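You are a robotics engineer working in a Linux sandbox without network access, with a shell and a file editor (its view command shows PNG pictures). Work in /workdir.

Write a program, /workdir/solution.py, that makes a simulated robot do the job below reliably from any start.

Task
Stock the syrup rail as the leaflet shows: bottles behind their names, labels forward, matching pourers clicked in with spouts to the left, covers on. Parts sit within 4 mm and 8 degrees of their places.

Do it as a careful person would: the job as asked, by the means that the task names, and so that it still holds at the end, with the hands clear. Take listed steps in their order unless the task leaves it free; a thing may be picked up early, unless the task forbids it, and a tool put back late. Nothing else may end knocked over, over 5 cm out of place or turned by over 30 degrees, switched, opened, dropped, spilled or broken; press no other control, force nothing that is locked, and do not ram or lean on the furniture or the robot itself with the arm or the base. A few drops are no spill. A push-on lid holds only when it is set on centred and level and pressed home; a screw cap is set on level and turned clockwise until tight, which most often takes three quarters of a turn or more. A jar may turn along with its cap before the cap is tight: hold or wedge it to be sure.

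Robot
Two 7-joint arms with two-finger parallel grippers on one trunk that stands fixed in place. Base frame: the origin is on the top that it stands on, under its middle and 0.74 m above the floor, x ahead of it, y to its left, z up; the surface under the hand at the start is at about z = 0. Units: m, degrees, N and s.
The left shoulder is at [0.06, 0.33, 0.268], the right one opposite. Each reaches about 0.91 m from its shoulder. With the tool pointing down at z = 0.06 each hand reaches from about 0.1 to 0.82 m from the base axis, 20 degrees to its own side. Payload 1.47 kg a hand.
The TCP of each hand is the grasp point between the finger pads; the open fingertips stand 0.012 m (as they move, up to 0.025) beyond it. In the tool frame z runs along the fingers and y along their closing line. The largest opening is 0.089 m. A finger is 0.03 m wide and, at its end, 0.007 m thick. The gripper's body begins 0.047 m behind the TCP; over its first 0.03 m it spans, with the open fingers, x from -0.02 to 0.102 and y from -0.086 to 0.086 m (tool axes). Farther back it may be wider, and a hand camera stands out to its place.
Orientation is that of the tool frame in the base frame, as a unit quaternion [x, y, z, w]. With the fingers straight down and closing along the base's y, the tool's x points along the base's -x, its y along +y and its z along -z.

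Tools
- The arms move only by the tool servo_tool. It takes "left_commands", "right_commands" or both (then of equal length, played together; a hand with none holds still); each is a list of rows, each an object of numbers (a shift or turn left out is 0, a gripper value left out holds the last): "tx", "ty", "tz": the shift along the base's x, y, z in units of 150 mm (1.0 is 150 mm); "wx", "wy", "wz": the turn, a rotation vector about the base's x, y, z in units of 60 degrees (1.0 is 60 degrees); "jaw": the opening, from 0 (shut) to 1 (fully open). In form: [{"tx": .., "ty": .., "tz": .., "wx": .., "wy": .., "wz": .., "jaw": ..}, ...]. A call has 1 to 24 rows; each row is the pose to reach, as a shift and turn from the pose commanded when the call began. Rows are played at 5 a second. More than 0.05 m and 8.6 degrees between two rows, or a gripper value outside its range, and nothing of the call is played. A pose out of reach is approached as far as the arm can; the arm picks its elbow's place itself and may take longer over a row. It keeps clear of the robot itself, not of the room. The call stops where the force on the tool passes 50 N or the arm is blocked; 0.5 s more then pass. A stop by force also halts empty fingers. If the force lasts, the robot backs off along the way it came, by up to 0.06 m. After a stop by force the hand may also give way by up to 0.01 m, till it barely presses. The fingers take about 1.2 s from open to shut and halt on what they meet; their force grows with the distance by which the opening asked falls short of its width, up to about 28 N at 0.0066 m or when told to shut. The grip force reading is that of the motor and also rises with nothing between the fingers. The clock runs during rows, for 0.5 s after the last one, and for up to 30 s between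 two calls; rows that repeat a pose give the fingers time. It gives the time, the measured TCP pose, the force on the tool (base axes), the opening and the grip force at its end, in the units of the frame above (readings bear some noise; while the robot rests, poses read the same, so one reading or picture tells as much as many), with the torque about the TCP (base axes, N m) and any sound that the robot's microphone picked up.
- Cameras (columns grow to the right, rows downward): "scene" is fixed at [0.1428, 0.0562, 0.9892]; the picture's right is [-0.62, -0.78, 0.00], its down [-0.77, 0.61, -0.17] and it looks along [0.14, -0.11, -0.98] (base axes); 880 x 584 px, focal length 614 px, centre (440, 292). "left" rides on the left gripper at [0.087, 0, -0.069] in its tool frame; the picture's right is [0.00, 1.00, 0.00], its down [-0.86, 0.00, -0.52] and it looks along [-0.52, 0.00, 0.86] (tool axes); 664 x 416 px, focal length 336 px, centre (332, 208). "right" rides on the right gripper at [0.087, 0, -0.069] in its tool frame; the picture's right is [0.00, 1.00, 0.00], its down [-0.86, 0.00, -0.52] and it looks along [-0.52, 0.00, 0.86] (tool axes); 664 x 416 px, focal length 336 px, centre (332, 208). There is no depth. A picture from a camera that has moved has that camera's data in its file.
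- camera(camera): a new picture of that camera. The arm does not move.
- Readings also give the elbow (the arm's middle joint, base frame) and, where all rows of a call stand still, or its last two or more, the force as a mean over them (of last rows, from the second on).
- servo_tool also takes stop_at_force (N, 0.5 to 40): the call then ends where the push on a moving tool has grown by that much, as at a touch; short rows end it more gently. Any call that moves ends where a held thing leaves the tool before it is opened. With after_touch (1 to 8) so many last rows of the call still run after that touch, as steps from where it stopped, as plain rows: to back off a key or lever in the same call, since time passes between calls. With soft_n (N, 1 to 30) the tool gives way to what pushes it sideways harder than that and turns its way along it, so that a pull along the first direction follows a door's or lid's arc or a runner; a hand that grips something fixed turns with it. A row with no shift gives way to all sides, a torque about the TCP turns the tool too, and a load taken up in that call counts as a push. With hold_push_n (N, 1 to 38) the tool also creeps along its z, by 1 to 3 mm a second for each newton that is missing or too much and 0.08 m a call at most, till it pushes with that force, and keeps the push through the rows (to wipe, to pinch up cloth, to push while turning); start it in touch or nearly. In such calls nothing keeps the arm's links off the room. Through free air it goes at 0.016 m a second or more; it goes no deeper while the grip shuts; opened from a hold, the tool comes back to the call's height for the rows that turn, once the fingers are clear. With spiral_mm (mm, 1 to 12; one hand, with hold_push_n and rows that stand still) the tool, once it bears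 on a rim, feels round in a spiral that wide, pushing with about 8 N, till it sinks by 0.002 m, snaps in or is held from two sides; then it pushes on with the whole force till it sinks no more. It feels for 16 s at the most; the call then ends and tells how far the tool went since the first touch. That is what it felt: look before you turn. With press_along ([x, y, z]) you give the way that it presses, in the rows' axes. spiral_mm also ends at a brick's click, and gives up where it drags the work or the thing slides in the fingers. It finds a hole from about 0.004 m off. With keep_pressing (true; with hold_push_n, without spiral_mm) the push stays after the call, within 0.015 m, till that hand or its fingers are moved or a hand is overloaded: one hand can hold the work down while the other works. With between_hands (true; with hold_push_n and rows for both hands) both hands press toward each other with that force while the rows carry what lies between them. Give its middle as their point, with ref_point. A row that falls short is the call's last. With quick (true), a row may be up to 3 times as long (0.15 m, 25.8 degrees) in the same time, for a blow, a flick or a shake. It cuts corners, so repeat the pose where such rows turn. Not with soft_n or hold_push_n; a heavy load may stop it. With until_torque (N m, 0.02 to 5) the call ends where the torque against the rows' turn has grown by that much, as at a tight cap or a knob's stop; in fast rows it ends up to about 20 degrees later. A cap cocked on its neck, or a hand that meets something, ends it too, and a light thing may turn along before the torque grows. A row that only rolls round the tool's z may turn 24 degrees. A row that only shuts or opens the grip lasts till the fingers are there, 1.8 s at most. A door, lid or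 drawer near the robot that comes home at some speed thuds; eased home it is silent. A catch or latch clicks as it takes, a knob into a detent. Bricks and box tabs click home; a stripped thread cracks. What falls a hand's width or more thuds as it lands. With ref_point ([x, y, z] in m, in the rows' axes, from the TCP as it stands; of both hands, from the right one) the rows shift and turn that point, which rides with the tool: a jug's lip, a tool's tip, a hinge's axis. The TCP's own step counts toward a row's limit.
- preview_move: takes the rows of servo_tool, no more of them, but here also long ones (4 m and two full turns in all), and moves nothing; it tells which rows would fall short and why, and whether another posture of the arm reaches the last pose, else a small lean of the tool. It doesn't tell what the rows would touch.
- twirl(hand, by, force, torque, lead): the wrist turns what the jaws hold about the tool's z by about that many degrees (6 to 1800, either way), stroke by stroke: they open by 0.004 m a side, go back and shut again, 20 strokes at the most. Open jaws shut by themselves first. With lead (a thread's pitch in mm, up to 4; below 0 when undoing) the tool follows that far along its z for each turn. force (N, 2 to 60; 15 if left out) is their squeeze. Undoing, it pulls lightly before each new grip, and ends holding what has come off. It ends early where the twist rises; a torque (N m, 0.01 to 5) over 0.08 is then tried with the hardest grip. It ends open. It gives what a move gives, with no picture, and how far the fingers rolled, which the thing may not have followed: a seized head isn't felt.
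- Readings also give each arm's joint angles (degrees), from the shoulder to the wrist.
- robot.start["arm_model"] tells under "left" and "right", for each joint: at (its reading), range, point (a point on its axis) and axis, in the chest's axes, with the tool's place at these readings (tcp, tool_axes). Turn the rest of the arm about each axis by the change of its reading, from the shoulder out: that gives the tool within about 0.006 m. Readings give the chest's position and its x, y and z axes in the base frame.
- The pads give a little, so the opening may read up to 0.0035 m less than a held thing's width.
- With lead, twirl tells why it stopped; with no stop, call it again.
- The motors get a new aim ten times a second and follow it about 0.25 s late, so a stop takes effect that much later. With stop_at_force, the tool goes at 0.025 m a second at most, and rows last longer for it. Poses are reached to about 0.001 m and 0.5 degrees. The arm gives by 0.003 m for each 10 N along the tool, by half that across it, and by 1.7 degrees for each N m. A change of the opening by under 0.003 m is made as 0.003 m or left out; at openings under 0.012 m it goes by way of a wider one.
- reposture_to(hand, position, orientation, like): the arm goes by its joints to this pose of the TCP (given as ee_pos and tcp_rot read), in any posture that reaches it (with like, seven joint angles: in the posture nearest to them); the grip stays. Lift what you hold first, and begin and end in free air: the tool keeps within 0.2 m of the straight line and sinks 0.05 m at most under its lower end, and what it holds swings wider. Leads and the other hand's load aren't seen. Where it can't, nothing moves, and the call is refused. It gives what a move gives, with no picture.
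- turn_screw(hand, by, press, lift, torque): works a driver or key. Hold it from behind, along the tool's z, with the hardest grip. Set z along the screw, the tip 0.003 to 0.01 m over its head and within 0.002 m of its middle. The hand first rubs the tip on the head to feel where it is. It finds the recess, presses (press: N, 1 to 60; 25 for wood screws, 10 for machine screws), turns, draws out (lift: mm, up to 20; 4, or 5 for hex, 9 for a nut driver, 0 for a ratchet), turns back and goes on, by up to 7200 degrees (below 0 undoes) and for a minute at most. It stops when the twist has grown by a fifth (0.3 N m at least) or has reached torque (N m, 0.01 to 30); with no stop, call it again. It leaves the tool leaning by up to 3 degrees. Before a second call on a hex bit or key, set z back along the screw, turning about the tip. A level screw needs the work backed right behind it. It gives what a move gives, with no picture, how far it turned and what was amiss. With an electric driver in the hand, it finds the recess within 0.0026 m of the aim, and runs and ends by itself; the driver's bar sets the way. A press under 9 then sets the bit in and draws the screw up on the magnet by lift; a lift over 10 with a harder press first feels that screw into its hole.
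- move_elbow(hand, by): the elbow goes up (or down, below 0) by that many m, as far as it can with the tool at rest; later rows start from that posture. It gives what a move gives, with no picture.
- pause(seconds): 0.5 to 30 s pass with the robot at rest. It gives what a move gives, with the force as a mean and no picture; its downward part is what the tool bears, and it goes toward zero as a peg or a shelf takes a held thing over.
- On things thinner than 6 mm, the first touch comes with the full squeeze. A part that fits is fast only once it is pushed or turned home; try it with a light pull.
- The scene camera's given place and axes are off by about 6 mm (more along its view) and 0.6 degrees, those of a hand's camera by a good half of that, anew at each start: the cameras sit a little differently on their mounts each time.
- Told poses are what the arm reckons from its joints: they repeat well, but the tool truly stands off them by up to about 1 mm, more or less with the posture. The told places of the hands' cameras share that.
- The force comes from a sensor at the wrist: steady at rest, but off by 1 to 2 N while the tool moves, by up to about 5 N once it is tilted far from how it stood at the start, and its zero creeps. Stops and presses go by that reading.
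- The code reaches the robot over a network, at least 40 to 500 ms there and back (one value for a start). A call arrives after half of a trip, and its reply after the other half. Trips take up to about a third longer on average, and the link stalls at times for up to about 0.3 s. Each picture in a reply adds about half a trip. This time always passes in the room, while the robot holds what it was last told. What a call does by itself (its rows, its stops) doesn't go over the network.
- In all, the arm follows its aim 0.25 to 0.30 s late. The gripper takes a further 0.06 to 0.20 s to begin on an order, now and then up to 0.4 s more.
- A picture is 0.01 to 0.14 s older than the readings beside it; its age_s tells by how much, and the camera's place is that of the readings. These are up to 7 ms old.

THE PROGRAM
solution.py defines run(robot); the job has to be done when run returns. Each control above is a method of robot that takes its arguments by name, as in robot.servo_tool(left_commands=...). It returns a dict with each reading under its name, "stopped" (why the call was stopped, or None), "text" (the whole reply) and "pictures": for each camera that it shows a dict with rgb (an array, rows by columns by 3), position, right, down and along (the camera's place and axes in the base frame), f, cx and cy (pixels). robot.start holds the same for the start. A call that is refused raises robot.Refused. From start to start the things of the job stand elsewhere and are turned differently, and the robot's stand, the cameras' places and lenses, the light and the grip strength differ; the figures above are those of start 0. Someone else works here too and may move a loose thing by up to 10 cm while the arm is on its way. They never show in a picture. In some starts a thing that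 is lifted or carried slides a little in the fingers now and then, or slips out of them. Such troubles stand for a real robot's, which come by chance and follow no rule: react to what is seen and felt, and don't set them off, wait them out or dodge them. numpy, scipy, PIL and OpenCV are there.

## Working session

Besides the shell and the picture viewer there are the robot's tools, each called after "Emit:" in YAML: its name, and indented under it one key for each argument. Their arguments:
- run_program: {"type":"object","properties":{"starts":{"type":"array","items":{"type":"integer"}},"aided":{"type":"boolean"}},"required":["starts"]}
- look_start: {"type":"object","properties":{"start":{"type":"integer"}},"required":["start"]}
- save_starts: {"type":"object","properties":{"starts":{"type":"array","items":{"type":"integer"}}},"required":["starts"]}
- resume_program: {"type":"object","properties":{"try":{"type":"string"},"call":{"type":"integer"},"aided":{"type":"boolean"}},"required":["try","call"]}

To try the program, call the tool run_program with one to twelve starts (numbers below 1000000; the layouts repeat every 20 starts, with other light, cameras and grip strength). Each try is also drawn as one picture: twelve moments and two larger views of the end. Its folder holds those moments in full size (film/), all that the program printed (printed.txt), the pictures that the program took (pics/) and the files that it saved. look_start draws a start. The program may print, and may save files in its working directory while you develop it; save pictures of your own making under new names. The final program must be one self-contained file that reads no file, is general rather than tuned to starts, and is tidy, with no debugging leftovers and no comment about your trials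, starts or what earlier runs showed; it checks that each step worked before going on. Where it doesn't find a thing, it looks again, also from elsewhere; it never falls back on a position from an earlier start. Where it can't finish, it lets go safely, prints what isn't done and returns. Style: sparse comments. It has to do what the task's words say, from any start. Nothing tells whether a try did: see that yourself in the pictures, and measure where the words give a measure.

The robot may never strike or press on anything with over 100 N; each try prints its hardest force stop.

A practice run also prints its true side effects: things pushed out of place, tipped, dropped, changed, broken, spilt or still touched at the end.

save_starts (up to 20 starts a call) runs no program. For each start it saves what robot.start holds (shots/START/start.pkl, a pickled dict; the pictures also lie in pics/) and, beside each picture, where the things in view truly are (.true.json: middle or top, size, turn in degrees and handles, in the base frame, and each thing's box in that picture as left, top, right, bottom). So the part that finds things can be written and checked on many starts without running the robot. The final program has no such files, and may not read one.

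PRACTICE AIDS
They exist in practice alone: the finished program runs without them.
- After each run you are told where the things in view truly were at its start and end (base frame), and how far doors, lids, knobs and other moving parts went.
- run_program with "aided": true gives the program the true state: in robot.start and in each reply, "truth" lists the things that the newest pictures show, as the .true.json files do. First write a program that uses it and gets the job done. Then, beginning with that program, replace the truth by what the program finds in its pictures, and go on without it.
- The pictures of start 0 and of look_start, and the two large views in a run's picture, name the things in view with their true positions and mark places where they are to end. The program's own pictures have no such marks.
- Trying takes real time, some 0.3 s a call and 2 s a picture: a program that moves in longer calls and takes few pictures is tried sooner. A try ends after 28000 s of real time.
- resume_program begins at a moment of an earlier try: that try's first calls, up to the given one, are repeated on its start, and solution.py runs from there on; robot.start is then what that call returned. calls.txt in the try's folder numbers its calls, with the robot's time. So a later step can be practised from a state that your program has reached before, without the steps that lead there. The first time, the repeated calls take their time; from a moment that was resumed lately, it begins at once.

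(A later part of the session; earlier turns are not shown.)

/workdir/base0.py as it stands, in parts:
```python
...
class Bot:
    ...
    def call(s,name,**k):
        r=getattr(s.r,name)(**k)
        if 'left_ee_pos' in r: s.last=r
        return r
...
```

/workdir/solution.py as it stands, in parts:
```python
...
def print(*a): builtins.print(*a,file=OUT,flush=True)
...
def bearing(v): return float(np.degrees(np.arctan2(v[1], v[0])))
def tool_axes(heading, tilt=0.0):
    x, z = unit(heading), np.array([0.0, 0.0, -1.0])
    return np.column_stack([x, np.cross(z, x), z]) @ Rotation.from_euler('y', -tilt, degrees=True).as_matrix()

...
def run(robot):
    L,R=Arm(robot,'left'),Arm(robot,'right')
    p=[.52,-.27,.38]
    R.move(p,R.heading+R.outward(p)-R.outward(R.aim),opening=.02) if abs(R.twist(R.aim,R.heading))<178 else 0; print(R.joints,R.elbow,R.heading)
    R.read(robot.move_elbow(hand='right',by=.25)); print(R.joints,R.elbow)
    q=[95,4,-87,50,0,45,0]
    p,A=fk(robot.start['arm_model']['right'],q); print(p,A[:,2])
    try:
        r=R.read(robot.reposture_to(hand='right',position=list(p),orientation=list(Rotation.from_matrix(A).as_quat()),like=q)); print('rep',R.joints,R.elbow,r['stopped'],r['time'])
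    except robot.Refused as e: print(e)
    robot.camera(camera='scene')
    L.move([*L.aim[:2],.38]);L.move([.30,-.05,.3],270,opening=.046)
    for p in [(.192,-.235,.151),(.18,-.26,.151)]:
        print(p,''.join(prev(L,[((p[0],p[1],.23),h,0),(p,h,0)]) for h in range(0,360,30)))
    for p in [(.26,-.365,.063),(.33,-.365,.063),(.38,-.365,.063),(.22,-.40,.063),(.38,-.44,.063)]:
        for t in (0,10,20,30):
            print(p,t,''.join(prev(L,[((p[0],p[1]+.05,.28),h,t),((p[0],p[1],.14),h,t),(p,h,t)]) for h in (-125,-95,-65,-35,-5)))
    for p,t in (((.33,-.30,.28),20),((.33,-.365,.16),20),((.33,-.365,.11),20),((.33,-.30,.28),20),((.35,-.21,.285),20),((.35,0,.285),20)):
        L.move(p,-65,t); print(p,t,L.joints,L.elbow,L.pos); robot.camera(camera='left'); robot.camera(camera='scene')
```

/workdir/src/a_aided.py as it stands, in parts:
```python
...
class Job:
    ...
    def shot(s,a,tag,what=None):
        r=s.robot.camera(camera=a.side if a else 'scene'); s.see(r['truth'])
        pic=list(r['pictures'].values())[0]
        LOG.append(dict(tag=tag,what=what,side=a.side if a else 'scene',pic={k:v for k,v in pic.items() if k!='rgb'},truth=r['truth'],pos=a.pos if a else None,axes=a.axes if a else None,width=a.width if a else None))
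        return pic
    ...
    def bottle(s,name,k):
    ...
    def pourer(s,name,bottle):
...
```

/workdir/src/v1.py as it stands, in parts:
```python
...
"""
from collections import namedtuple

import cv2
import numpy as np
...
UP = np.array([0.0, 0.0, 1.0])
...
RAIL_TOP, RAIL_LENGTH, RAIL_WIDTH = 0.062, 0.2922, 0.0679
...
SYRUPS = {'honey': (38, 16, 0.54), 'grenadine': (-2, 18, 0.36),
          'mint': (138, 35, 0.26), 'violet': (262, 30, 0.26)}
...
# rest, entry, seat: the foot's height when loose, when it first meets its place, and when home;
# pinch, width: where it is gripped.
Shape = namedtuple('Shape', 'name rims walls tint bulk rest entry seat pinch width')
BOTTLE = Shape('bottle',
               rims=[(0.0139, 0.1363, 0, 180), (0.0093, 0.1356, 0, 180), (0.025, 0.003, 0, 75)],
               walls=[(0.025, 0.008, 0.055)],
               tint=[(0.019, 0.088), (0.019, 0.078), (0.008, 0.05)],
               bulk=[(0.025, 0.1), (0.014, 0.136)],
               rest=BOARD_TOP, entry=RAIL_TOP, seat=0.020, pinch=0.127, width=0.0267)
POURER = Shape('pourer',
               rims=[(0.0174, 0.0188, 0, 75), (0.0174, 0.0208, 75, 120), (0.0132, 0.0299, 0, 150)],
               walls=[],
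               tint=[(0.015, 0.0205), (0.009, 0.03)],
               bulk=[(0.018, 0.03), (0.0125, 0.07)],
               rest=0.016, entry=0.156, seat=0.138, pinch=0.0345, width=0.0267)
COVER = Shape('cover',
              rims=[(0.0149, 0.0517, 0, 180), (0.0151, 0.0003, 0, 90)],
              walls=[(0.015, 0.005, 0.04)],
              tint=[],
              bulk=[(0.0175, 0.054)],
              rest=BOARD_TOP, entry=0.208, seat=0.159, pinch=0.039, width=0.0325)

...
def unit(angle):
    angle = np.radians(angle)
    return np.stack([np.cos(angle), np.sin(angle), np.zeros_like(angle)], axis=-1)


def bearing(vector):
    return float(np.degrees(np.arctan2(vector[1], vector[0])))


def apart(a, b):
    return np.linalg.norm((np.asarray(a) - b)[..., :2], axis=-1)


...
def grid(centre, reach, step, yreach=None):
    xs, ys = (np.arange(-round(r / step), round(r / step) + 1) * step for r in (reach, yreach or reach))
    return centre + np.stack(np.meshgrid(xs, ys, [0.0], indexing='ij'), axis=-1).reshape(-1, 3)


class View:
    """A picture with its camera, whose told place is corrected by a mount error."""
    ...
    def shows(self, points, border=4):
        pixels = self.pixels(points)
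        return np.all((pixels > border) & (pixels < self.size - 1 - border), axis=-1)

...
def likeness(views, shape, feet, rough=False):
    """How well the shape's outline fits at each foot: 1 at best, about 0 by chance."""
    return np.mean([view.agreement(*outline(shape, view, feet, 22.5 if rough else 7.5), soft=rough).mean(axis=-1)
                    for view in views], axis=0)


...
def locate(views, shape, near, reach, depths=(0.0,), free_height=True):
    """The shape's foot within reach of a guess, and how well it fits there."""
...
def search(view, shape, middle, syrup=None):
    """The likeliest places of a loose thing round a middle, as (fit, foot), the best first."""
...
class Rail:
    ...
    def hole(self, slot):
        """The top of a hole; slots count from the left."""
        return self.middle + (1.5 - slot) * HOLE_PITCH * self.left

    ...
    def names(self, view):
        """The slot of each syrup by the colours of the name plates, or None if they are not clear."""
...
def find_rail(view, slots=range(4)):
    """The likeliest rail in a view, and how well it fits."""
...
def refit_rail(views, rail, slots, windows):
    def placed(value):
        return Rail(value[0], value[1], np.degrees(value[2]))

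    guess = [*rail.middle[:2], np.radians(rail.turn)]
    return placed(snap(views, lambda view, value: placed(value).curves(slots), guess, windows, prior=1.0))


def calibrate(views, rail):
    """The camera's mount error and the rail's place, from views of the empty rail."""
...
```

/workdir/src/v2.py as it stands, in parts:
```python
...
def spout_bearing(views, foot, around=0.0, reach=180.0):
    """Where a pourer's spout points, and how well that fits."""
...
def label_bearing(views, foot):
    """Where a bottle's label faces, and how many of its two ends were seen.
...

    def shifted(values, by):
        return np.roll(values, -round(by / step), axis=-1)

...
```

```bash
cd /workdir && cat > src/m1.py <<'EOF'


SHOULDER = np.array([0.06, 0.33, 0.268])
FULL_OPENING, OPENING = 0.0888, 0.046
PAD = 0.012
TWIST_LIMIT, WRIST_REACH = 152, 0.618
TRAVEL, MARGIN = 0.27, 0.012
LEANS = np.arange(0, 45, 2)

# A pose is x, y, z of the middle of the pads, the heading of the camera's side of the hand,
# the fingers' lean toward that side, and their sway across it.
# Spheres (x, y, z, radius) round the open hand, in tool axes from the middle of the pads:
HAND = np.array([(0, 0, -0.105, 0.042), (0, 0, -0.15, 0.047), (0, 0, -0.2, 0.055), (0, 0, -0.26, 0.075),
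                 (-0.045, 0, -0.125, 0.03), (0.087, 0, -0.081, 0.023), (0.06, 0, -0.115, 0.025)]
                + [(x, side * (OPENING / 2 + y), z, radius) for side in (-1, 1) for x, y, z, radius in
                   [(0, 0.023, -0.072, 0.02), (0, 0.015, -0.04, 0.018), (-0.009, 0.006, -0.017, 0.009),
                    (0.009, 0.006, -0.017, 0.009), (-0.009, 0.003, 0.006, 0.007), (0.009, 0.003, 0.006, 0.007)]])
# Posts (x, y, radius, top) round the robot's own shoulders and camera mast.
TRUNK = [(0.06, 0.33, 0.09, 0.4), (0.06, -0.33, 0.09, 0.4), (0.02, 0.0, 0.06, 1.0)]


class Setback(Exception):
    """A step did not go as expected."""


def tool_axes(poses):
    return Rotation.from_euler('ZYX', poses[..., 3:] * [1, -1, 1] + [0, 0, 180], degrees=True).as_matrix()


def outward(position):
    return bearing(position[:2] - SHOULDER[:2])


def shifted(pose, by, turn=0.0):
    return pose + np.r_[by, turn, 0, 0]


def at_height(pose, height):
    return np.r_[pose[:2], height, pose[3:]]


def posed(position, heading, leans=LEANS):
    """The pose with the first of these leans that the wrist reaches, or None."""
    twist = wrap(heading - outward(position))
    poses = np.array([[*position, outward(position) + twist, lean, 0] for lean in leans])
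    fingers = tool_axes(poses)[:, :, 2]
    arm = position - (0.247 + PAD) * fingers - SHOULDER
    along = (arm * fingers).sum(axis=1)
    across = np.linalg.norm(np.cross(arm, fingers), axis=1) - 0.076
    reached = poses[np.hypot(along, across) <= WRIST_REACH]
    return reached[0] if len(reached) and abs(twist) <= TWIST_LIMIT else None


def raised(pose, height=TRAVEL):
    """A pose brought up to a height, leaning further where its reach needs that."""
    if pose[2] > height - 0.002:
        return pose
    heading = outward(pose) + np.clip(pose[3] - outward(pose), 1 - TWIST_LIMIT, TWIST_LIMIT - 1)
    return posed(np.r_[pose[:2], height], heading, LEANS[LEANS > pose[4] - 1.5])


def clearance(poses, posts):
    """The open hand's least distance from upright posts over some poses."""
    centres = (poses[:, None, :3] + HAND[:, :3] @ tool_axes(poses).transpose(0, 2, 1))[:, :, None]
    aside = np.linalg.norm(centres[..., :2] - posts[:, :2], axis=-1) - posts[:, 2]
    above = centres[..., 2] - posts[:, 3]
    gaps = np.hypot(np.maximum(aside, 0), np.maximum(above, 0)) + np.minimum(np.maximum(aside, above), 0)
    return float((gaps - HAND[:, 3:]).min())


def route(start, goal, radius, posts):
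    """The corners of the shortest way between posts for a round thing, or None."""
    points = np.vstack([start, goal, grid((start + goal) / 2, 0.07, 0.01, 0.14)[::2]])[:, :2]
    offsets, spans = (posts[:, :2] - points[:, None])[:, None], (points - points[:, None])[:, :, None]
    lengths = np.linalg.norm(spans, axis=-1)
    shares = np.clip((offsets * spans).sum(axis=-1) / (lengths ** 2 + 1e-12), 0, 1)
    gaps = np.linalg.norm(offsets - shares[..., None] * spans, axis=-1) - posts[:, 2] - radius
    wanted = np.minimum(np.minimum(gaps[0, 0], gaps[1, 1]) - 0.001, 1.5 * MARGIN)
    costs = lengths[..., 0] + 0.02 * (lengths[..., 0] > 0) + 10 * (gaps < wanted).any(axis=-1)
    totals = costs[0][:, None] + costs + costs[1]
    corners = np.unravel_index(np.argmin(totals), totals.shape)
    return [points[i] for i in dict.fromkeys(corners) if i > 1] if totals.min() < 10 else None


def row(shift, turn):
    return dict(zip(('tx', 'ty', 'tz', 'wx', 'wy', 'wz'), map(float, [*shift / 0.15, *turn / 60])))


def park_right_arm(robot):
    """Fold the right arm up over its shoulder, out of the left one's way."""
    start, goal = np.array(robot.start['right_ee_pos']), np.array([0.52, -0.27, 0.38])
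    turn = outward(start * [1, -1, 1]) - outward(goal * [1, -1, 1])
    robot.servo_tool(right_commands=[dict(row(share * (goal - start), share * turn * UP), jaw=0.25)
                                     for share in np.linspace(0.1, 1, 12)])
    robot.move_elbow(hand='right', by=0.25)

    joints, model = [95, 4, -87, 50, 0, 45, 0], robot.start['arm_model']['right']
    position, axes = np.array(model['tcp']), Rotation.from_matrix(np.transpose(model['tool_axes']))
    for angle, at, point, axis in reversed(list(zip(joints, model['at'], model['point'], model['axis']))):
        swing = Rotation.from_rotvec(np.array(axis) * (angle - at), degrees=True)
        position, axes = point + swing.apply(position - point), swing * axes
    reply = robot.reposture_to(hand='right', position=(position + SHOULDER[2] * UP).tolist(),
                               orientation=axes.as_quat().tolist(), like=joints)
    if reply['right_ee_pos'][2] < 0.7:
        raise Setback('the right arm did not get out of the way')


class Arm:
    """The left arm; pose is what it was last told, position where the pads are."""

    def __init__(self, robot):
        self.robot = robot
        self.read(robot.start, resync=True)

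    def read(self, reply, resync=False):
        axes = Rotation.from_quat(reply['left_tcp_rot'])
        self.position = reply['left_ee_pos'] + axes.apply(PAD * UP)
        self.width, self.push = reply['left_grip_width'], reply['left_force'][2]
        if resync or reply['stopped'] or 'out of reach' in reply['text']:
            heading, pitch, roll = axes.as_euler('ZYX', degrees=True)
            near = outward(self.position) + reply['left_joint angles'][6]
            self.pose = np.r_[self.position, near + wrap(heading - near), -pitch, wrap(roll - 180)]
        return reply

    def rows(self, poses):
        poses = np.vstack([self.pose, poses])
        axes = tool_axes(poses)
        tcps = poses[:, :3] - PAD * axes[:, :, 2]
        turns = Rotation.from_matrix(axes[1:] @ axes[0].T).as_rotvec(degrees=True)
        return [row(tcp - tcps[0], turn) for tcp, turn in zip(tcps[1:], turns)]

    def reaches(self, stops):
        stops = [self.pose] + stops
        poses = [np.linspace(a, b, 24 // (len(stops) - 1) + 1)[1:] for a, b in zip(stops, stops[1:])]
        return 'every row is in reach' in self.robot.preview_move(left_commands=self.rows(np.vstack(poses)))['text']

    def play(self, poses, **options):
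        reply = self.robot.servo_tool(left_commands=self.rows(poses), **options)
        self.pose = poses[-1]
        return self.read(reply)

    def move(self, pose, step=0.04):
        change = pose - self.pose
        count = int(np.ceil(max(np.linalg.norm(change[:3]) / step, abs(change[3:]).sum() / 8) - 0.02))
        if not count:
            return
        shares = np.r_[0.4, 1:count, count - 0.4, count] / count if count > 2 else np.arange(1, count + 1) / count
        for poses in np.array_split(self.pose + shares[:, None] * change, len(shares) // 23 + 1):
            reply = self.play(poses)
            if reply['stopped'] or np.linalg.norm(self.position - poses[-1, :3]) > 0.004:
                self.read(reply, resync=True)
                raise Setback(reply['stopped'] or 'the arm fell short')

    def lower(self, height, force):
        """Go down to a height; tells whether a touch ended that early."""
        count = int(np.clip(np.ceil((self.pose[2] - height) / 0.01), 1, 24))
        poses = np.linspace(self.pose, at_height(self.pose, height), count + 1)[1:]
        return bool(self.play(poses, stop_at_force=force)['stopped'])

    def jaws(self, opening):
        self.read(self.robot.servo_tool(left_commands=[{'jaw': opening / FULL_OPENING}]))

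    def weigh(self):
        self.read(self.robot.pause(seconds=0.5))
        return self.push

    def press(self, limit):
        """Push straight down, harder and harder; tells whether something clicked."""
        start, unloaded, clicked = self.position, self.push, False
        for _ in range(40):
            reply = self.play(shifted(self.pose, np.r_[(start - self.position)[:2], -0.0016])[None])
            clicked = any(sound in str(reply.get('heard')) for sound in ('snap', 'click'))
            DEV.say('      press', round(self.push - unloaded, 1), self.position * 1e3, reply.get('heard'), [l for l in reply['text'].split('\n') if 'heard' in l])  #DEV
            clicked = clicked or 'snap' in reply['text']  #DEV
            if clicked or reply['stopped'] or self.push - unloaded > limit or start[2] - self.position[2] > 0.01:
                break
        self.play(np.linspace(self.pose, np.r_[start[:2], self.position[2], self.pose[3:]], 3)[1:])
        return clicked
EOF
cat > src/j1.py <<'EOF'


TRIES = 4
OVERVIEWS = [(0.38, -0.06, 0.39, 0), (0.34, -0.1, 0.37, -90), (0.42, 0.08, 0.39, -20), (0.26, -0.06, 0.39, 190)]


class Thing:
    def __init__(self, shape, syrup, foot):
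        self.shape, self.syrup, self.foot = shape, syrup, foot
        self.views = []

    def posts(self):
        return [(*self.foot[:2], radius, self.foot[2] + top) for radius, top in self.shape.bulk]

    def replaces(self, other):
        if self.syrup and (self.shape, self.syrup) == (other.shape, other.syrup):
            return True
        return np.linalg.norm(self.foot - other.foot) < 0.022


class Job:
    def __init__(self, robot):
        self.robot, self.arm = robot, Arm(robot)
        self.mount, self.rail, self.slots = np.zeros(6), None, None
        self.things, self.placed, self.doubted = [], {}, []
        self.held, self.origin, self.underway = None, None, False

    def look(self):
        return View(self.robot.camera(camera='left')['pictures']['left'], self.mount)

    def remember(self, thing):
        self.things = [other for other in self.things if not thing.replaces(other)] + [thing]

    def posts(self, without=None):
        posts = TRUNK + [post for thing in self.things if thing not in (without, self.held) for post in thing.posts()]
        if self.rail:
            posts += [(*self.rail.hole(slot)[:2], 0.04, RAIL_TOP) for slot in np.arange(0, 3.1, 0.5)]
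            # The leaflet leans back behind the rail.
            posts += [(*(self.rail.middle + (10 + back) * self.rail.back)[:2], 10, top)
                      for back, top in ((0.125, 0.05), (0.145, 0.1), (0.165, 0.17), (0.19, 0.27))]
        return np.array(posts)

    def way(self, pose):
        """The stops on a clear way to a pose: straight, or else over everything."""
        if clearance(np.linspace(self.arm.pose, pose, 24), self.posts()) > MARGIN:
            return [pose]
        return [stop for stop in (raised(self.arm.pose), raised(pose), pose) if stop is not None]

    def travel(self, pose):
        for stop in self.way(pose):
            self.arm.move(stop)

    def choose(self, position, wish, gripped=None, depth=0.0, aside=0.0, leans=LEANS):
        """A pose at a position, headed near a wish, with room and reach for the hand down to a depth."""
        posts, options, refused = self.posts(gripped), [], []
        for turn in np.arange(-180, 180, 5):
            pose = posed(position + aside * unit(wish + turn), wish + turn, leans)
            if pose is not None and raised(pose) is not None:
                low = shifted(pose, -depth * UP)
                room = clearance(np.vstack([np.linspace(low, pose, 3), np.linspace(pose, raised(pose), 5)]), posts)
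                if room > -0.003:
                    options.append((abs(turn) + 2 * pose[4] + 15000 * max(MARGIN - room, 0), pose, low))
        for _, pose, low in sorted(options, key=lambda option: option[0]):
            if all(abs(pose[3] - heading) > 14 for heading in refused):
                if self.arm.reaches(self.way(pose) + [low]):
                    DEV.say('    choose', pose, 'wish', round(wrap(wish)), 'room', round(clearance(np.linspace(low, pose, 3), posts) * 1e3), refused) if depth or refused else 0  #DEV
                    return pose
                refused.append(pose[3])
        raise Setback('the hand has no room or reach')

    def look_from(self, position, heading):
        """A view from a position, or from as near to it as the arm gets; None if it has no way there."""
        for pull in np.arange(0, 0.35, 0.02):
            pose = posed(position - pull * unit(outward(position)), heading, [0])
            if pose is not None:
                if clearance(pose[None], self.posts()) < MARGIN or not self.arm.reaches(self.way(pose)):
                    break
                self.travel(pose)
                return self.look()
        return None

    def overviews(self):
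        views = (self.look_from(np.array(pose[:3]), pose[3]) for pose in OVERVIEWS)
        return (view for view in views if view)

    def survey(self, view, shape):
        """The loose things of a shape in a view, the likeliest first."""
        found = []
        for syrup in [s for s in SYRUPS if (shape.name, s) not in self.placed] if shape.tint else [None]:
            hits = [(fit - 0.3 * any(apart(foot, place) < 0.01 for place in self.doubted), foot)
                    for fit, foot in search(view, shape, self.rail.middle, syrup) if fit > shape.least_fit]
            found += [(fit, Thing(shape, syrup, foot))
                      for fit, foot in sorted(hits, key=lambda hit: -hit[0])[:1 if syrup else 4]]
        for _, thing in found:
            self.remember(thing)
        DEV.survey(found, self)  #DEV
        return [thing for _, thing in found]

    def prepare(self):
        """Clear the right arm away, find the rail, calibrate the camera on it and read its names."""
        self.arm.move(raised(self.arm.pose, 0.37))
        self.arm.move(posed(np.array([0.4, 0.12, 0.39]), -60))
        self.arm.jaws(OPENING)
        park_right_arm(self.robot)
        for overview in self.overviews():
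            rail, fit = find_rail(overview)
            DEV.say('rail', rail.middle, rail.turn, fit)  #DEV
            if fit > 0.6:
                break
        else:
            raise Setback('the rail was not found')
        views = [overview]
        for back, left, height, heading in ((0, 0.08, 0.28, 0), (0, -0.06, 0.28, -90), (-0.07, 0, 0.3, 190)):
            position = np.r_[(rail.middle + back * rail.back + left * rail.left)[:2], height]
            views.append(self.look_from(position, rail.turn + heading))
        views = [view for view in views if view]
        self.mount, self.rail = calibrate(views, rail)
        DEV.calibrated(self, views)  #DEV
        self.slots = self.rail.names(views[-1])
        for left in (0.05, -0.05):
            if not self.slots:
                view = self.look_from(self.rail.middle - 0.09 * self.rail.back + left * self.rail.left + 0.22 * UP,
                                      self.rail.turn + 200)
                self.slots = view and self.rail.names(view)
        if not self.slots:
            raise Setback('the names on the rail could not be read')
        for shape in (BOTTLE, POURER, COVER):
            self.survey(overview, shape)

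    def find(self, shape, syrup):
        """Look for a loose thing round where it was last seen, then over the whole board."""
        def wanted(things):
            return [thing for thing in things if thing.shape is shape and thing.syrup in (syrup, None)
                    and thing not in self.placed.values()]

        known = [thing.foot for thing in wanted(self.things)]
        near = np.r_[np.mean(known or [self.rail.middle], axis=0)[:2], 0.31]
        nearby = (self.look_from(near + 0.06 * unit(heading), heading)
                  for heading in outward(near) + np.array([50, -45, 135, -130]))
        for view in chain(nearby, self.overviews()):
            found = wanted(self.survey(view, shape)) if view else []
            if found:
                return found[0]
        raise Setback(f'the {shape.name} was not found')

    def observe(self, thing, heading, aside=0.0):
        """Take one more view of a thing from just above it, and correct its place."""
        shape, first = thing.shape, not thing.views
        self.travel(self.choose(thing.foot + (shape.bulk[-1][1] + 0.04) * UP, heading, aside=aside))
        thing.views.append(self.look())
        reach, depths = (0.01, (-0.012, -0.006, 0, 0.006)) if first else (0.003, (-0.003, 0, 0.003))
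        foot, _ = locate(thing.views, shape, thing.foot, reach, depths)
        DEV.located('observe', thing, foot, likeness(thing.views[-1:], shape, foot), self)  #DEV
        if likeness(thing.views[-1:], shape, foot) < 0.4:
            self.doubted.append(thing.foot)
            raise Setback(f'the {shape.name} is not where it was expected')
        thing.foot = foot

    def inspect(self, thing):
        """Two fresh views of a thing that stands in the rail."""
        thing.views = []
        for heading in sorted(self.rail.turn + np.array([-205, -125]), key=lambda h: abs(h - self.arm.pose[3])):
            self.observe(thing, heading, aside=0.02)

    def label(self, bottle):
        """The bearing of a bottle's label, looking from more sides till an end of it shows."""
        for side in (1, -1, 1):
            angle, ends = label_bearing(bottle.views, bottle.foot)
            if ends and len(bottle.views) > 1:
                break
            self.observe(bottle, angle + side * (-45 if wrap(angle - outward(bottle.foot)) > 0 else 45))
        return label_bearing(bottle.views, bottle.foot)[0]

    def label_error(self, bottle):
        return DEV.angle('label', bottle, wrap(self.rail.turn + 180 - self.label(bottle)))  #DEV
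        return wrap(self.rail.turn + 180 - self.label(bottle))

    def spout_error(self, pourer):
        return DEV.angle('spout', pourer, wrap(self.rail.turn + 90 - spout_bearing(pourer.views, pourer.foot)[0]))  #DEV
        return wrap(self.rail.turn + 90 - spout_bearing(pourer.views, pourer.foot)[0])

    def grip(self, thing, wish):
        arm, shape = self.arm, thing.shape
        depth = shape.bulk[-1][1] + 0.03 - shape.pinch
        self.travel(self.choose(thing.foot + (shape.pinch + depth) * UP, wish, thing, depth))
        if arm.lower(thing.foot[2] + shape.pinch, 5):
            raise Setback(f'the fingers met something beside the {shape.name}')
        foot, fit = locate([self.look()], shape, thing.foot, 0.004, free_height=False)
        DEV.located('around', thing, foot, fit, self)  #DEV
        if fit < 0.3 or apart(foot, thing.foot) > 0.003:
            raise Setback(f'the {shape.name} is not between the fingers')
        arm.jaws(0)
        if abs(arm.width - shape.width) > 0.004:
            raise Setback(f'the fingers did not close on the {shape.name}')

    def check_grip(self):
        if abs(self.arm.width - self.held.shape.width) > 0.005:
            raise Setback(f'the {self.held.shape.name} slipped out of the fingers')

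    def release(self, thing):
        self.arm.jaws(OPENING)
        self.held = None
        self.arm.move(raised(self.arm.pose, thing.foot[2] + thing.shape.bulk[-1][1] + 0.03), step=0.02)

    def carry(self, pose):
        """Take what the hand holds to a pose: a bottle low, between the others, and all else over them."""
        arm, shape = self.arm, self.held.shape
        corners, height = None, max(TRAVEL, 0.175 + shape.pinch)
        if shape is BOTTLE:
            posts = self.posts()
            low = shape.entry + 0.015
            corners = route(arm.position, pose[:3], shape.bulk[0][0], posts[posts[:, 3] > low - 0.008])
            height = height if corners is None else low + shape.pinch
        DEV.say('    route', corners, height)  #DEV
        over, twist = raised(pose, height), arm.pose[3] - outward(arm.pose)
        stops = [raised(arm.pose, height)]
        stops += [np.r_[corner, height, outward(corner) + twist, over[4:]] for corner in (corners or []) + [over[:2]]]
        for stop in stops + [over, pose]:
            arm.move(stop, step=0.025)
            self.check_grip()

    def aim(self, syrup):
        """Line the held thing up over its place; gives the pads' height when it is home."""
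        arm, shape, view = self.arm, self.held.shape, self.look()
        foot, fit = locate([view], shape, arm.position - shape.pinch * UP, 0.006, (-0.004, 0, 0.004))
        DEV.located('held', self.held, foot, fit, self)  #DEV
        if fit < 0.3:
            raise Setback(f'the {shape.name} is not straight in the fingers')
        if shape is BOTTLE:
            empty = [self.slots[s] for s in SYRUPS if s != syrup and (shape.name, s) not in self.placed]
            rail = refit_rail([view], self.rail, empty, (3, 2))
            place, fit = rail.hole(self.slots[syrup]), rail.fit(view, empty)
        else:
            base = self.base(shape, syrup)
            place, fit = locate([view], base.shape, base.foot, 0.003, free_height=False)
        DEV.say('    target', (place - self.place(shape, syrup))[:2] * 1e3, round(fit, 2), 'shift', (place - foot)[:2] * 1e3, 'slide', (foot - arm.position + shape.pinch * UP) * 1e3)  #DEV
        if fit < 0.25:
            raise Setback(f'the place for the {shape.name} is not where it was expected')
        home = shape.seat + arm.position[2] - foot[2]
        arm.move(shifted(arm.pose, np.r_[(place - foot)[:2], 0]), step=0.005)
        return home

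    def base(self, shape, syrup):
        return self.placed[BOTTLE.name if shape is POURER else POURER.name, syrup]

    def place(self, shape, syrup):
        spot = self.rail.hole(self.slots[syrup]) if shape is BOTTLE else self.base(shape, syrup).foot
        return np.r_[spot[:2], shape.seat]

    def set_down(self, syrup):
        """Lower the held thing into its place, feeling for the opening if it lands on the rim."""
        arm, shape = self.arm, self.held.shape
        above = arm.pose[2]
        for attempt in range(3):
            home = self.aim(syrup)
            touched = arm.lower(home - 0.008, 5)
            DEV.say('    down', touched, round((arm.position[2] - home) * 1e3, 1), arm.push, arm.width)  #DEV
            self.check_grip()
            if attempt and arm.position[2] > home + 0.006:
                arm.read(self.robot.servo_tool(left_commands=[{}] * 3, hold_push_n=8, spiral_mm=4,
                                               press_along=[0, 0, -1]), resync=True)
                arm.lower(home - 0.008, 3)
            if touched and arm.position[2] < home + 0.006:
                return
            arm.move(at_height(arm.pose, above), step=0.02)
        raise Setback(f'the {shape.name} did not go into its place')

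    def transfer(self, thing, syrup):
        shape, place = thing.shape, self.place(thing.shape, syrup)
        self.observe(thing, self.arm.pose[3])
        if shape is BOTTLE:
            turn = self.label_error(thing)
        else:
            self.observe(thing, outward(thing.foot) - 40)
            turn = self.spout_error(thing) if shape is POURER else outward(place) - outward(thing.foot)
        # Share the turn between the two ends of the wrist's range.
        self.grip(thing, outward(thing.foot) - wrap(turn - outward(place) + outward(thing.foot)) / 2)
        self.held, self.origin, self.underway = thing, self.arm.pose, True
        above = np.r_[place[:2], shape.entry + shape.pinch + (0.015 if shape is BOTTLE else 0.027)]
        self.arm.move(shifted(self.arm.pose, 0.02 * UP), step=0.01)
        self.check_grip()
        self.carry(self.choose(above, self.origin[3] + turn, self.base(shape, syrup) if shape is not BOTTLE else None,
                               above[2] - shape.seat - shape.pinch, leans=self.origin[4:5]))
        self.set_down(syrup)
        thing.foot = place
        self.release(thing)

    def arrived(self, shape, syrup):
        """Whether a thing is seen to sit in its place."""
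        thing = Thing(shape, syrup if shape.tint else None, self.place(shape, syrup))
        self.underway = False
        try:
            self.inspect(thing)
        except Setback:
            return False
        if np.linalg.norm(thing.foot - self.place(shape, syrup)) > 0.0045:
            return False
        self.remember(thing)
        self.placed[shape.name, syrup] = thing
        return True

    def bring(self, shape, syrup):
        if self.underway and self.arrived(shape, syrup):
            return
        self.transfer(self.find(shape, syrup), syrup)
        if not self.arrived(shape, syrup):
            raise Setback(f'the {shape.name} does not sit in its place')

    def turn(self, thing, error, tolerance):
        """Turn a thing where it stands till its error is within a tolerance."""
        if len(thing.views) < 2:
            self.inspect(thing)
        for _ in range(TRIES):
            by = error(thing)
            if abs(by) <= tolerance:
                return
            thing.views = []
            self.grip(thing, outward(thing.foot) + np.clip(-60, -140 - min(by, 0), 140 - max(by, 0)))
            self.arm.move(shifted(self.arm.pose, np.zeros(3), by))
            self.release(thing)
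            self.inspect(thing)
        raise Setback(f'the {thing.shape.name} did not turn to its bearing')

    def click(self, pourer):
        arm = self.arm
        self.turn(pourer, self.spout_error, 3)
        pourer.views = []
        self.grip(pourer, self.rail.turn - 90)
        unloaded = arm.push
        clicked = arm.press(42)
        if not clicked:
            # A pourer that is fast lifts its bottle.
            arm.move(shifted(arm.pose, 0.006 * UP), step=0.003)
            clicked = unloaded - arm.weigh() > 2
            arm.lower(arm.pose[2] - 0.01, 5)
        self.release(pourer)
        if not clicked:
            raise Setback('the pourer did not click in')

    def joint_error(self, pourer):
        """Pourer and bottle now turn as one: the turn that shares their errors."""
        spout = self.spout_error(pourer)
        angle, ends = label_bearing(pourer.views, np.r_[pourer.foot[:2], BOTTLE.seat])
        label = wrap(self.rail.turn + 180 - angle) if ends else 0.0
        DEV.angle('label', self.placed['bottle', pourer.syrup], label); DEV.say('    ends', ends)  #DEV
        return (spout + label) / 2 if max(abs(spout), abs(label)) > 4.5 else 0.0

    def recover(self):
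        """Put back what the hand still holds, open it and rise."""
        arm, thing = self.arm, self.held
        if thing and abs(arm.width - thing.shape.width) < 0.012:
            self.carry(shifted(self.origin, 0.025 * UP))
            arm.lower(self.origin[2] - 0.008, 5)
            self.underway = False
        arm.jaws(OPENING)
        self.held = None
        self.travel(shifted(arm.pose, 0.001 * UP))
        arm.move(raised(arm.pose), step=0.02)

    def retry(self, step, *arguments):
        for _ in range(TRIES):
            try:
                return step(*arguments)
            except (Setback, self.robot.Refused) as setback:
                reason = str(setback)
                DEV.say('SETBACK', reason); DEV.shot()  #DEV
                self.recover()
        raise Setback(reason)

    def stock(self, shape, syrup):
        DEV.say('==', shape.name, syrup, DEV.time)  #DEV
        self.doubted = []
        self.retry(self.bring, shape, syrup)
        thing = self.placed[shape.name, syrup]
        if shape is BOTTLE:
            self.retry(self.turn, thing, self.label_error, 3)
        elif shape is POURER:
            self.retry(self.click, thing)
            self.retry(self.turn, thing, self.joint_error, 1.5)


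def run(robot):
    job = Job(robot)
    steps = [(shape, syrup) for shape in (BOTTLE, POURER, COVER) for syrup in SYRUPS]
    try:
        job.prepare()
        while steps:
            job.stock(*steps[0])
            steps.pop(0)
        job.arm.move(raised(job.arm.pose, 0.33))
    except (Setback, robot.Refused) as setback:
        print(f'Stopped because {setback}. Not done:', ', '.join(f'{syrup} {shape.name}' for shape, syrup in steps))
EOF
cat > src/dev.py <<'EOF'


import pickle, traceback, time as _time
np.set_printoptions(suppress=True, precision=3, linewidth=220)
PN = dict(honey='yellow', grenadine='red', mint='green', violet='purple')


class Dev:
    def __init__(s):
        s.out = open('log.txt', 'w'); s.log = []; s.truth = []; s.time = 0; s.bias = np.zeros(3); s.all = {}; s.job = None; s.calls = 0
    def say(s, *a):
        print(*a, file=s.out, flush=True)
    def wrap(s, robot):
        s.robot = robot
        class P:
            start = robot.start; Refused = robot.Refused
            def __getattr__(p, n):
                def call(**k):
                    r = getattr(robot, n)(**k); s.calls += 1
                    s.time = r.get('time', s.time)
                    if n == 'camera':
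                        s.truth = r.get('truth', [])
                        for t in s.truth: s.all[t['name']] = t
                        s.log.append(dict(tag='', what=None, side=k['camera'], pic={a: b for a, b in r['pictures'][k['camera']].items() if a != 'rgb'}, truth=s.truth, pos=s.job and s.job.arm.position, pose=s.job and s.job.arm.pose))
                    else:
                        extra = [l[:200] for l in r['text'].split('\n') if not l.startswith(('left', 'right', 'chest', 'time')) and l.strip()]
                        extra = [l for l in extra if 'as much as' not in l and 'every row' not in l and 'force on the tool ch' not in l and 'snap' not in l]
                        if extra and n != 'preview_move': s.say('      !', s.calls, n, extra)
                        if 'left_joint angles' in r and abs(r['left_joint angles'][6]) > 168: s.say('      j7', r['left_joint angles'])
                    return r
                return call
        return P()
    def shot(s):
        s.job.robot.camera(camera='scene')
    def true(s, thing, foot=None):
        name = {'bottle': f'small {thing.syrup} bottle', 'pourer': f'{PN.get(thing.syrup)} pourer', 'cover': 'dust cover'}[thing.shape.name]
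        foot = thing.foot if foot is None else foot
        L = [(np.array([*t['centre'][:2], t['foot_top_z'][0]]) + s.bias, t) for t in s.truth if t['name'] == name]
        return min(L, key=lambda e: np.linalg.norm(e[0] - foot)) if L else (None, None)
    def calibrated(s, job, views):
        t = s.all.get('syrup rail')
        if t: s.bias = np.r_[job.rail.middle[:2] - t['centre'][:2], 0]
        s.say('calib', job.mount[:3] * 1e3, np.degrees(job.mount[3:]), 'bias', s.bias * 1e3, 'turn', round(job.rail.turn, 2), [round(job.rail.fit(v), 2) for v in views], s.time)
    def survey(s, found, job):
        s.log[-1]['tag'] = s.log[-1]['tag'] or 'survey'
        o = []
        for fit, thing in found:
            f, t = s.true(thing)
            o.append(f'{thing.syrup or ""} {fit:.2f}' + (f' e{apart(f, thing.foot) * 1e3:.0f}' if t else f' {thing.foot[:2]}'))
        s.say('  survey', o)
    def located(s, tag, thing, foot, fit, job):
        s.log[-1].update(tag=tag, shape=thing.shape.name, syrup=thing.syrup, foot=foot, fit=fit)
        f, t = s.true(thing, foot)
        s.say(f'    {tag:8s} #{len(s.log)} c{s.calls} h{job.arm.pose[3]:.0f} l{job.arm.pose[4]:.0f} fit {fit:.2f}', foot * 1e3, *(('err', np.round((foot - f) * 1e3, 1), 'tilt', t['tilt']) if t else ()))
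    def angle(s, kind, thing, by):
        f, t = s.true(thing)
        s.say(f'    {kind} by {by:.1f}', *(('true', round(wrap(-90 - t['yaw']), 1), 'err', round(wrap(by + 90 + t['yaw']), 1)) if t else ()))
        return by
    def final(s):
        s.job.robot.camera(camera='scene'); T = s.truth
        s.job.robot.camera(camera='left')
        T = T + [t for t in s.truth if all(np.linalg.norm(np.array(t['centre']) - u['centre']) > .003 for u in T)]
        r = s.all.get('syrup rail')
        if not r: return
        s.say('FINAL rail', r['centre'], r['yaw'], 'time', s.time, 'calls', s.calls)
        for t in T:
            if 'bottle' in t['name'] or t['name'].endswith('pourer') or 'cover' in t['name']:
                d = (np.array(t['centre']) - r['centre']) * 1e3
                s.say('FINAL', t['name'], round(d[0]), round(d[1]), t['foot_top_z'], 'yaw', round(wrap(t['yaw'] + 90)), 'tilt', t['tilt'])


DEV = Dev()
_run, _init = run, Job.__init__
def _init2(self, robot):
    _init(self, robot); DEV.job = self
Job.__init__ = _init2
def run(robot):
    try:
        _run(DEV.wrap(robot))
        DEV.final()
    except BaseException:
        DEV.say(traceback.format_exc()); raise
    finally:
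        pickle.dump(dict(log=DEV.log, mount={'left': DEV.job.mount}, bias={'left': DEV.bias}), open('log.pkl', 'wb'))
EOF
cat > build.py <<'EOF'
import sys
src=''.join(open(f'src/{n}.py').read() for n in ('v1','v2','m1','j1'))
if sys.argv[1]=='final':
    src=''.join(l for l in src.splitlines(True) if not l.rstrip().endswith('#DEV'))
else:
    src+=''.join(open(f'src/{n}.py').read() for n in ['dev']+sys.argv[2:])
open('solution.py','w').write(src); compile(src,'solution.py','exec'); print(len(src.splitlines()),'lines')
EOF
python3 - <<'EOF'
s=open('/workdir/src/v1.py').read()
s=s.replace("from collections import namedtuple\n","from collections import namedtuple\nfrom itertools import chain\n")
s=s.replace("rest entry seat pinch width')","rest entry seat pinch width least_fit')")
s=s.replace("pinch=0.127, width=0.0267)","pinch=0.127, width=0.0267, least_fit=0.35)")
s=s.replace("pinch=0.0345, width=0.0267)","pinch=0.0355, width=0.0267, least_fit=0.58)")
s=s.replace("pinch=0.039, width=0.0325)","pinch=0.039, width=0.0325, least_fit=0.58)")
s=s.replace("# pinch, width: where it is gripped.","# pinch, width: where it is gripped; least_fit: how well its outline must fit in a search.")
open('/workdir/src/v1.py','w').write(s)
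s=open('/workdir/src/v2.py').read()
s=s.replace("shifted(","rolled(")
open('/workdir/src/v2.py','w').write(s)
EOF
python3 build.py dev && cat > t.py <<'EOF'
import time
exec(open('src/v1.py').read()); exec(open('src/m1.py').read())
np.set_printoptions(suppress=True,precision=3)
p=np.array([.3,0,.2,30,20,0.]); print(tool_axes(p))
P=np.array([(.35,0,.025,.12),(.35,-.07,.025,.12),(.201,-.063,.025,.11)]+TRUNK)
t=time.time(); print(route(np.array([.211,.02,0]),np.array([.35,-.14,0]),.025,P),time.time()-t)
print(route(np.array([.201,-.063,0]),np.array([.35,-.21,0]),.025,P[[0,1,3]]))
print(posed(np.array([.33,-.365,.1]),-65),raised(posed(np.array([.33,-.365,.1]),-65)))
EOF
python3 t.py
```

```text
1040 lines
[[ 0.814  0.5    0.296]
 [ 0.47  -0.866  0.171]
 [ 0.342  0.    -0.94 ]]
[array([ 0.26, -0.01]), array([ 0.29, -0.14])] 0.047365427017211914
[]
[  0.33   -0.365   0.1   -65.     14.      0.   ] [  0.33   -0.365   0.27  -65.     22.      0.   ]
```

Emit:
run_program:
  starts: [3,8]
  aided: true

```text
start 3: the program ran to its end; ended at 1202 s after 611 calls; force stops 0; side effects: none; picture: runs/014_start3/film.png
truly, at the start (base frame, m): small honey bottle middle [0.203, -0.147, 0.08], turned -50.0 degrees; dust cover middle [0.26, -0.365, 0.039], turned -90.0 degrees; small grenadine bottle middle [0.194, -0.232, 0.08], turned -139.0 degrees; dust cover middle [0.272, -0.301, 0.039], turned -90.0 degrees; small mint bottle middle [0.2, 0.04, 0.08], turned 14.0 degrees; dust cover middle [0.33, -0.365, 0.039], turned -90.0 degrees; small violet bottle middle [0.201, -0.063, 0.08], turned -140.0 degrees; dust cover middle [0.327, -0.293, 0.039], turned 36.0 degrees; yellow pourer middle [0.324, 0.13, 0.051], turned -20.0 degrees; red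 pourer middle [0.266, 0.13, 0.051], turned 110.0 degrees; green pourer middle [0.382, 0.13, 0.051], turned -150.0 degrees; purple pourer middle [0.208, 0.13, 0.051], turned 40.0 degrees; syrup leaflet middle [0.575, -0.105, 0.133], turned -90.0 degrees; syrup rail middle [0.35, -0.105, 0.037], turned -90.0 degrees; black prep board middle [0.305, -0.105, 0.006], turned -90.0 degrees; pourer block middle [0.295, 0.13, 0.023], turned -90.0 degrees
truly, at the end (base frame, m): small honey bottle middle [0.352, -0.001, 0.088], turned -84.0 degrees; dust cover middle [0.26, -0.365, 0.039], turned -90.0 degrees; small grenadine bottle middle [0.352, -0.071, 0.088], turned -86.0 degrees; dust cover middle [0.272, -0.301, 0.039], turned -90.0 degrees; small mint bottle middle [0.349, -0.139, 0.088], turned -77.0 degrees; dust cover middle [0.33, -0.365, 0.039], turned -90.0 degrees; small violet bottle middle [0.351, -0.211, 0.088], turned -88.0 degrees; dust cover middle [0.327, -0.293, 0.039], turned 36.0 degrees; yellow pourer middle [0.352, -0.001, 0.173], turned -97.0 degrees; red pourer middle [0.352, -0.071, 0.173], turned -94.0 degrees; green pourer middle [0.384, 0.133, 0.051], turned -152.0 degrees; purple pourer middle [0.209, 0.13, 0.051], turned 41.0 degrees; pourer block middle [0.295, 0.131, 0.023], turned -89.0 degrees; syrup rail middle [0.351, -0.105, 0.037], turned -90.0 degrees; syrup leaflet middle [0.575, -0.105, 0.133], turned -90.0 degrees; black prep board middle [0.305, -0.105, 0.006], turned -90.0 degrees
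Stopped because the pourer did not go into its place. Not done: mint pourer, violet pourer, honey cover, grenadine cover, mint cover, violet cover

start 8: the program ran to its end; ended at 578 s after 334 calls; force stops 0; side effects: none; picture: runs/014_start8/film.png
truly, at the start (base frame, m): small honey bottle middle [0.203, -0.147, 0.08], turned -50.0 degrees; dust cover middle [0.26, -0.365, 0.039], turned -90.0 degrees; small grenadine bottle middle [0.192, -0.235, 0.08], turned 142.0 degrees; dust cover middle [0.272, -0.301, 0.039], turned -90.0 degrees; small mint bottle middle [0.211, 0.02, 0.08], turned -75.0 degrees; dust cover middle [0.33, -0.365, 0.039], turned -90.0 degrees; small violet bottle middle [0.201, -0.063, 0.08], turned -140.0 degrees; dust cover middle [0.356, -0.305, 0.039], turned 163.0 degrees; yellow pourer middle [0.324, 0.13, 0.051], turned -20.0 degrees; red pourer middle [0.266, 0.13, 0.051], turned 110.0 degrees; green pourer middle [0.382, 0.13, 0.051], turned -150.0 degrees; purple pourer middle [0.208, 0.13, 0.051], turned 40.0 degrees; syrup leaflet middle [0.575, -0.105, 0.133], turned -90.0 degrees; syrup rail middle [0.35, -0.105, 0.037], turned -90.0 degrees; pourer block middle [0.295, 0.13, 0.023], turned -90.0 degrees; black prep board middle [0.305, -0.105, 0.006], turned -90.0 degrees
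truly, at the end (base frame, m): small honey bottle middle [0.352, 0.0, 0.088], turned -74.0 degrees; dust cover middle [0.26, -0.365, 0.039], turned -90.0 degrees; small grenadine bottle middle [0.351, -0.07, 0.088], turned -89.0 degrees; dust cover middle [0.272, -0.301, 0.039], turned -90.0 degrees; small mint bottle middle [0.35, -0.14, 0.088], turned -91.0 degrees; dust cover middle [0.33, -0.365, 0.039], turned -90.0 degrees; small violet bottle middle [0.35, -0.21, 0.088], turned -91.0 degrees; dust cover middle [0.356, -0.305, 0.039], turned 163.0 degrees; yellow pourer middle [0.324, 0.133, 0.051], turned -19.0 degrees; red pourer middle [0.266, 0.131, 0.051], turned 111.0 degrees; green pourer middle [0.381, 0.132, 0.051], turned -149.0 degrees; purple pourer middle [0.208, 0.13, 0.051], turned 41.0 degrees; pourer block middle [0.294, 0.131, 0.023], turned -89.0 degrees; syrup rail middle [0.35, -0.105, 0.037], turned -90.0 degrees; black prep board middle [0.305, -0.105, 0.006], turned -90.0 degrees; syrup leaflet middle [0.575, -0.105, 0.133], turned -90.0 degrees
Stopped because the pourer did not go into its place. Not done: honey pourer, grenadine pourer, mint pourer, violet pourer, honey cover, grenadine cover, mint cover, violet cover
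```

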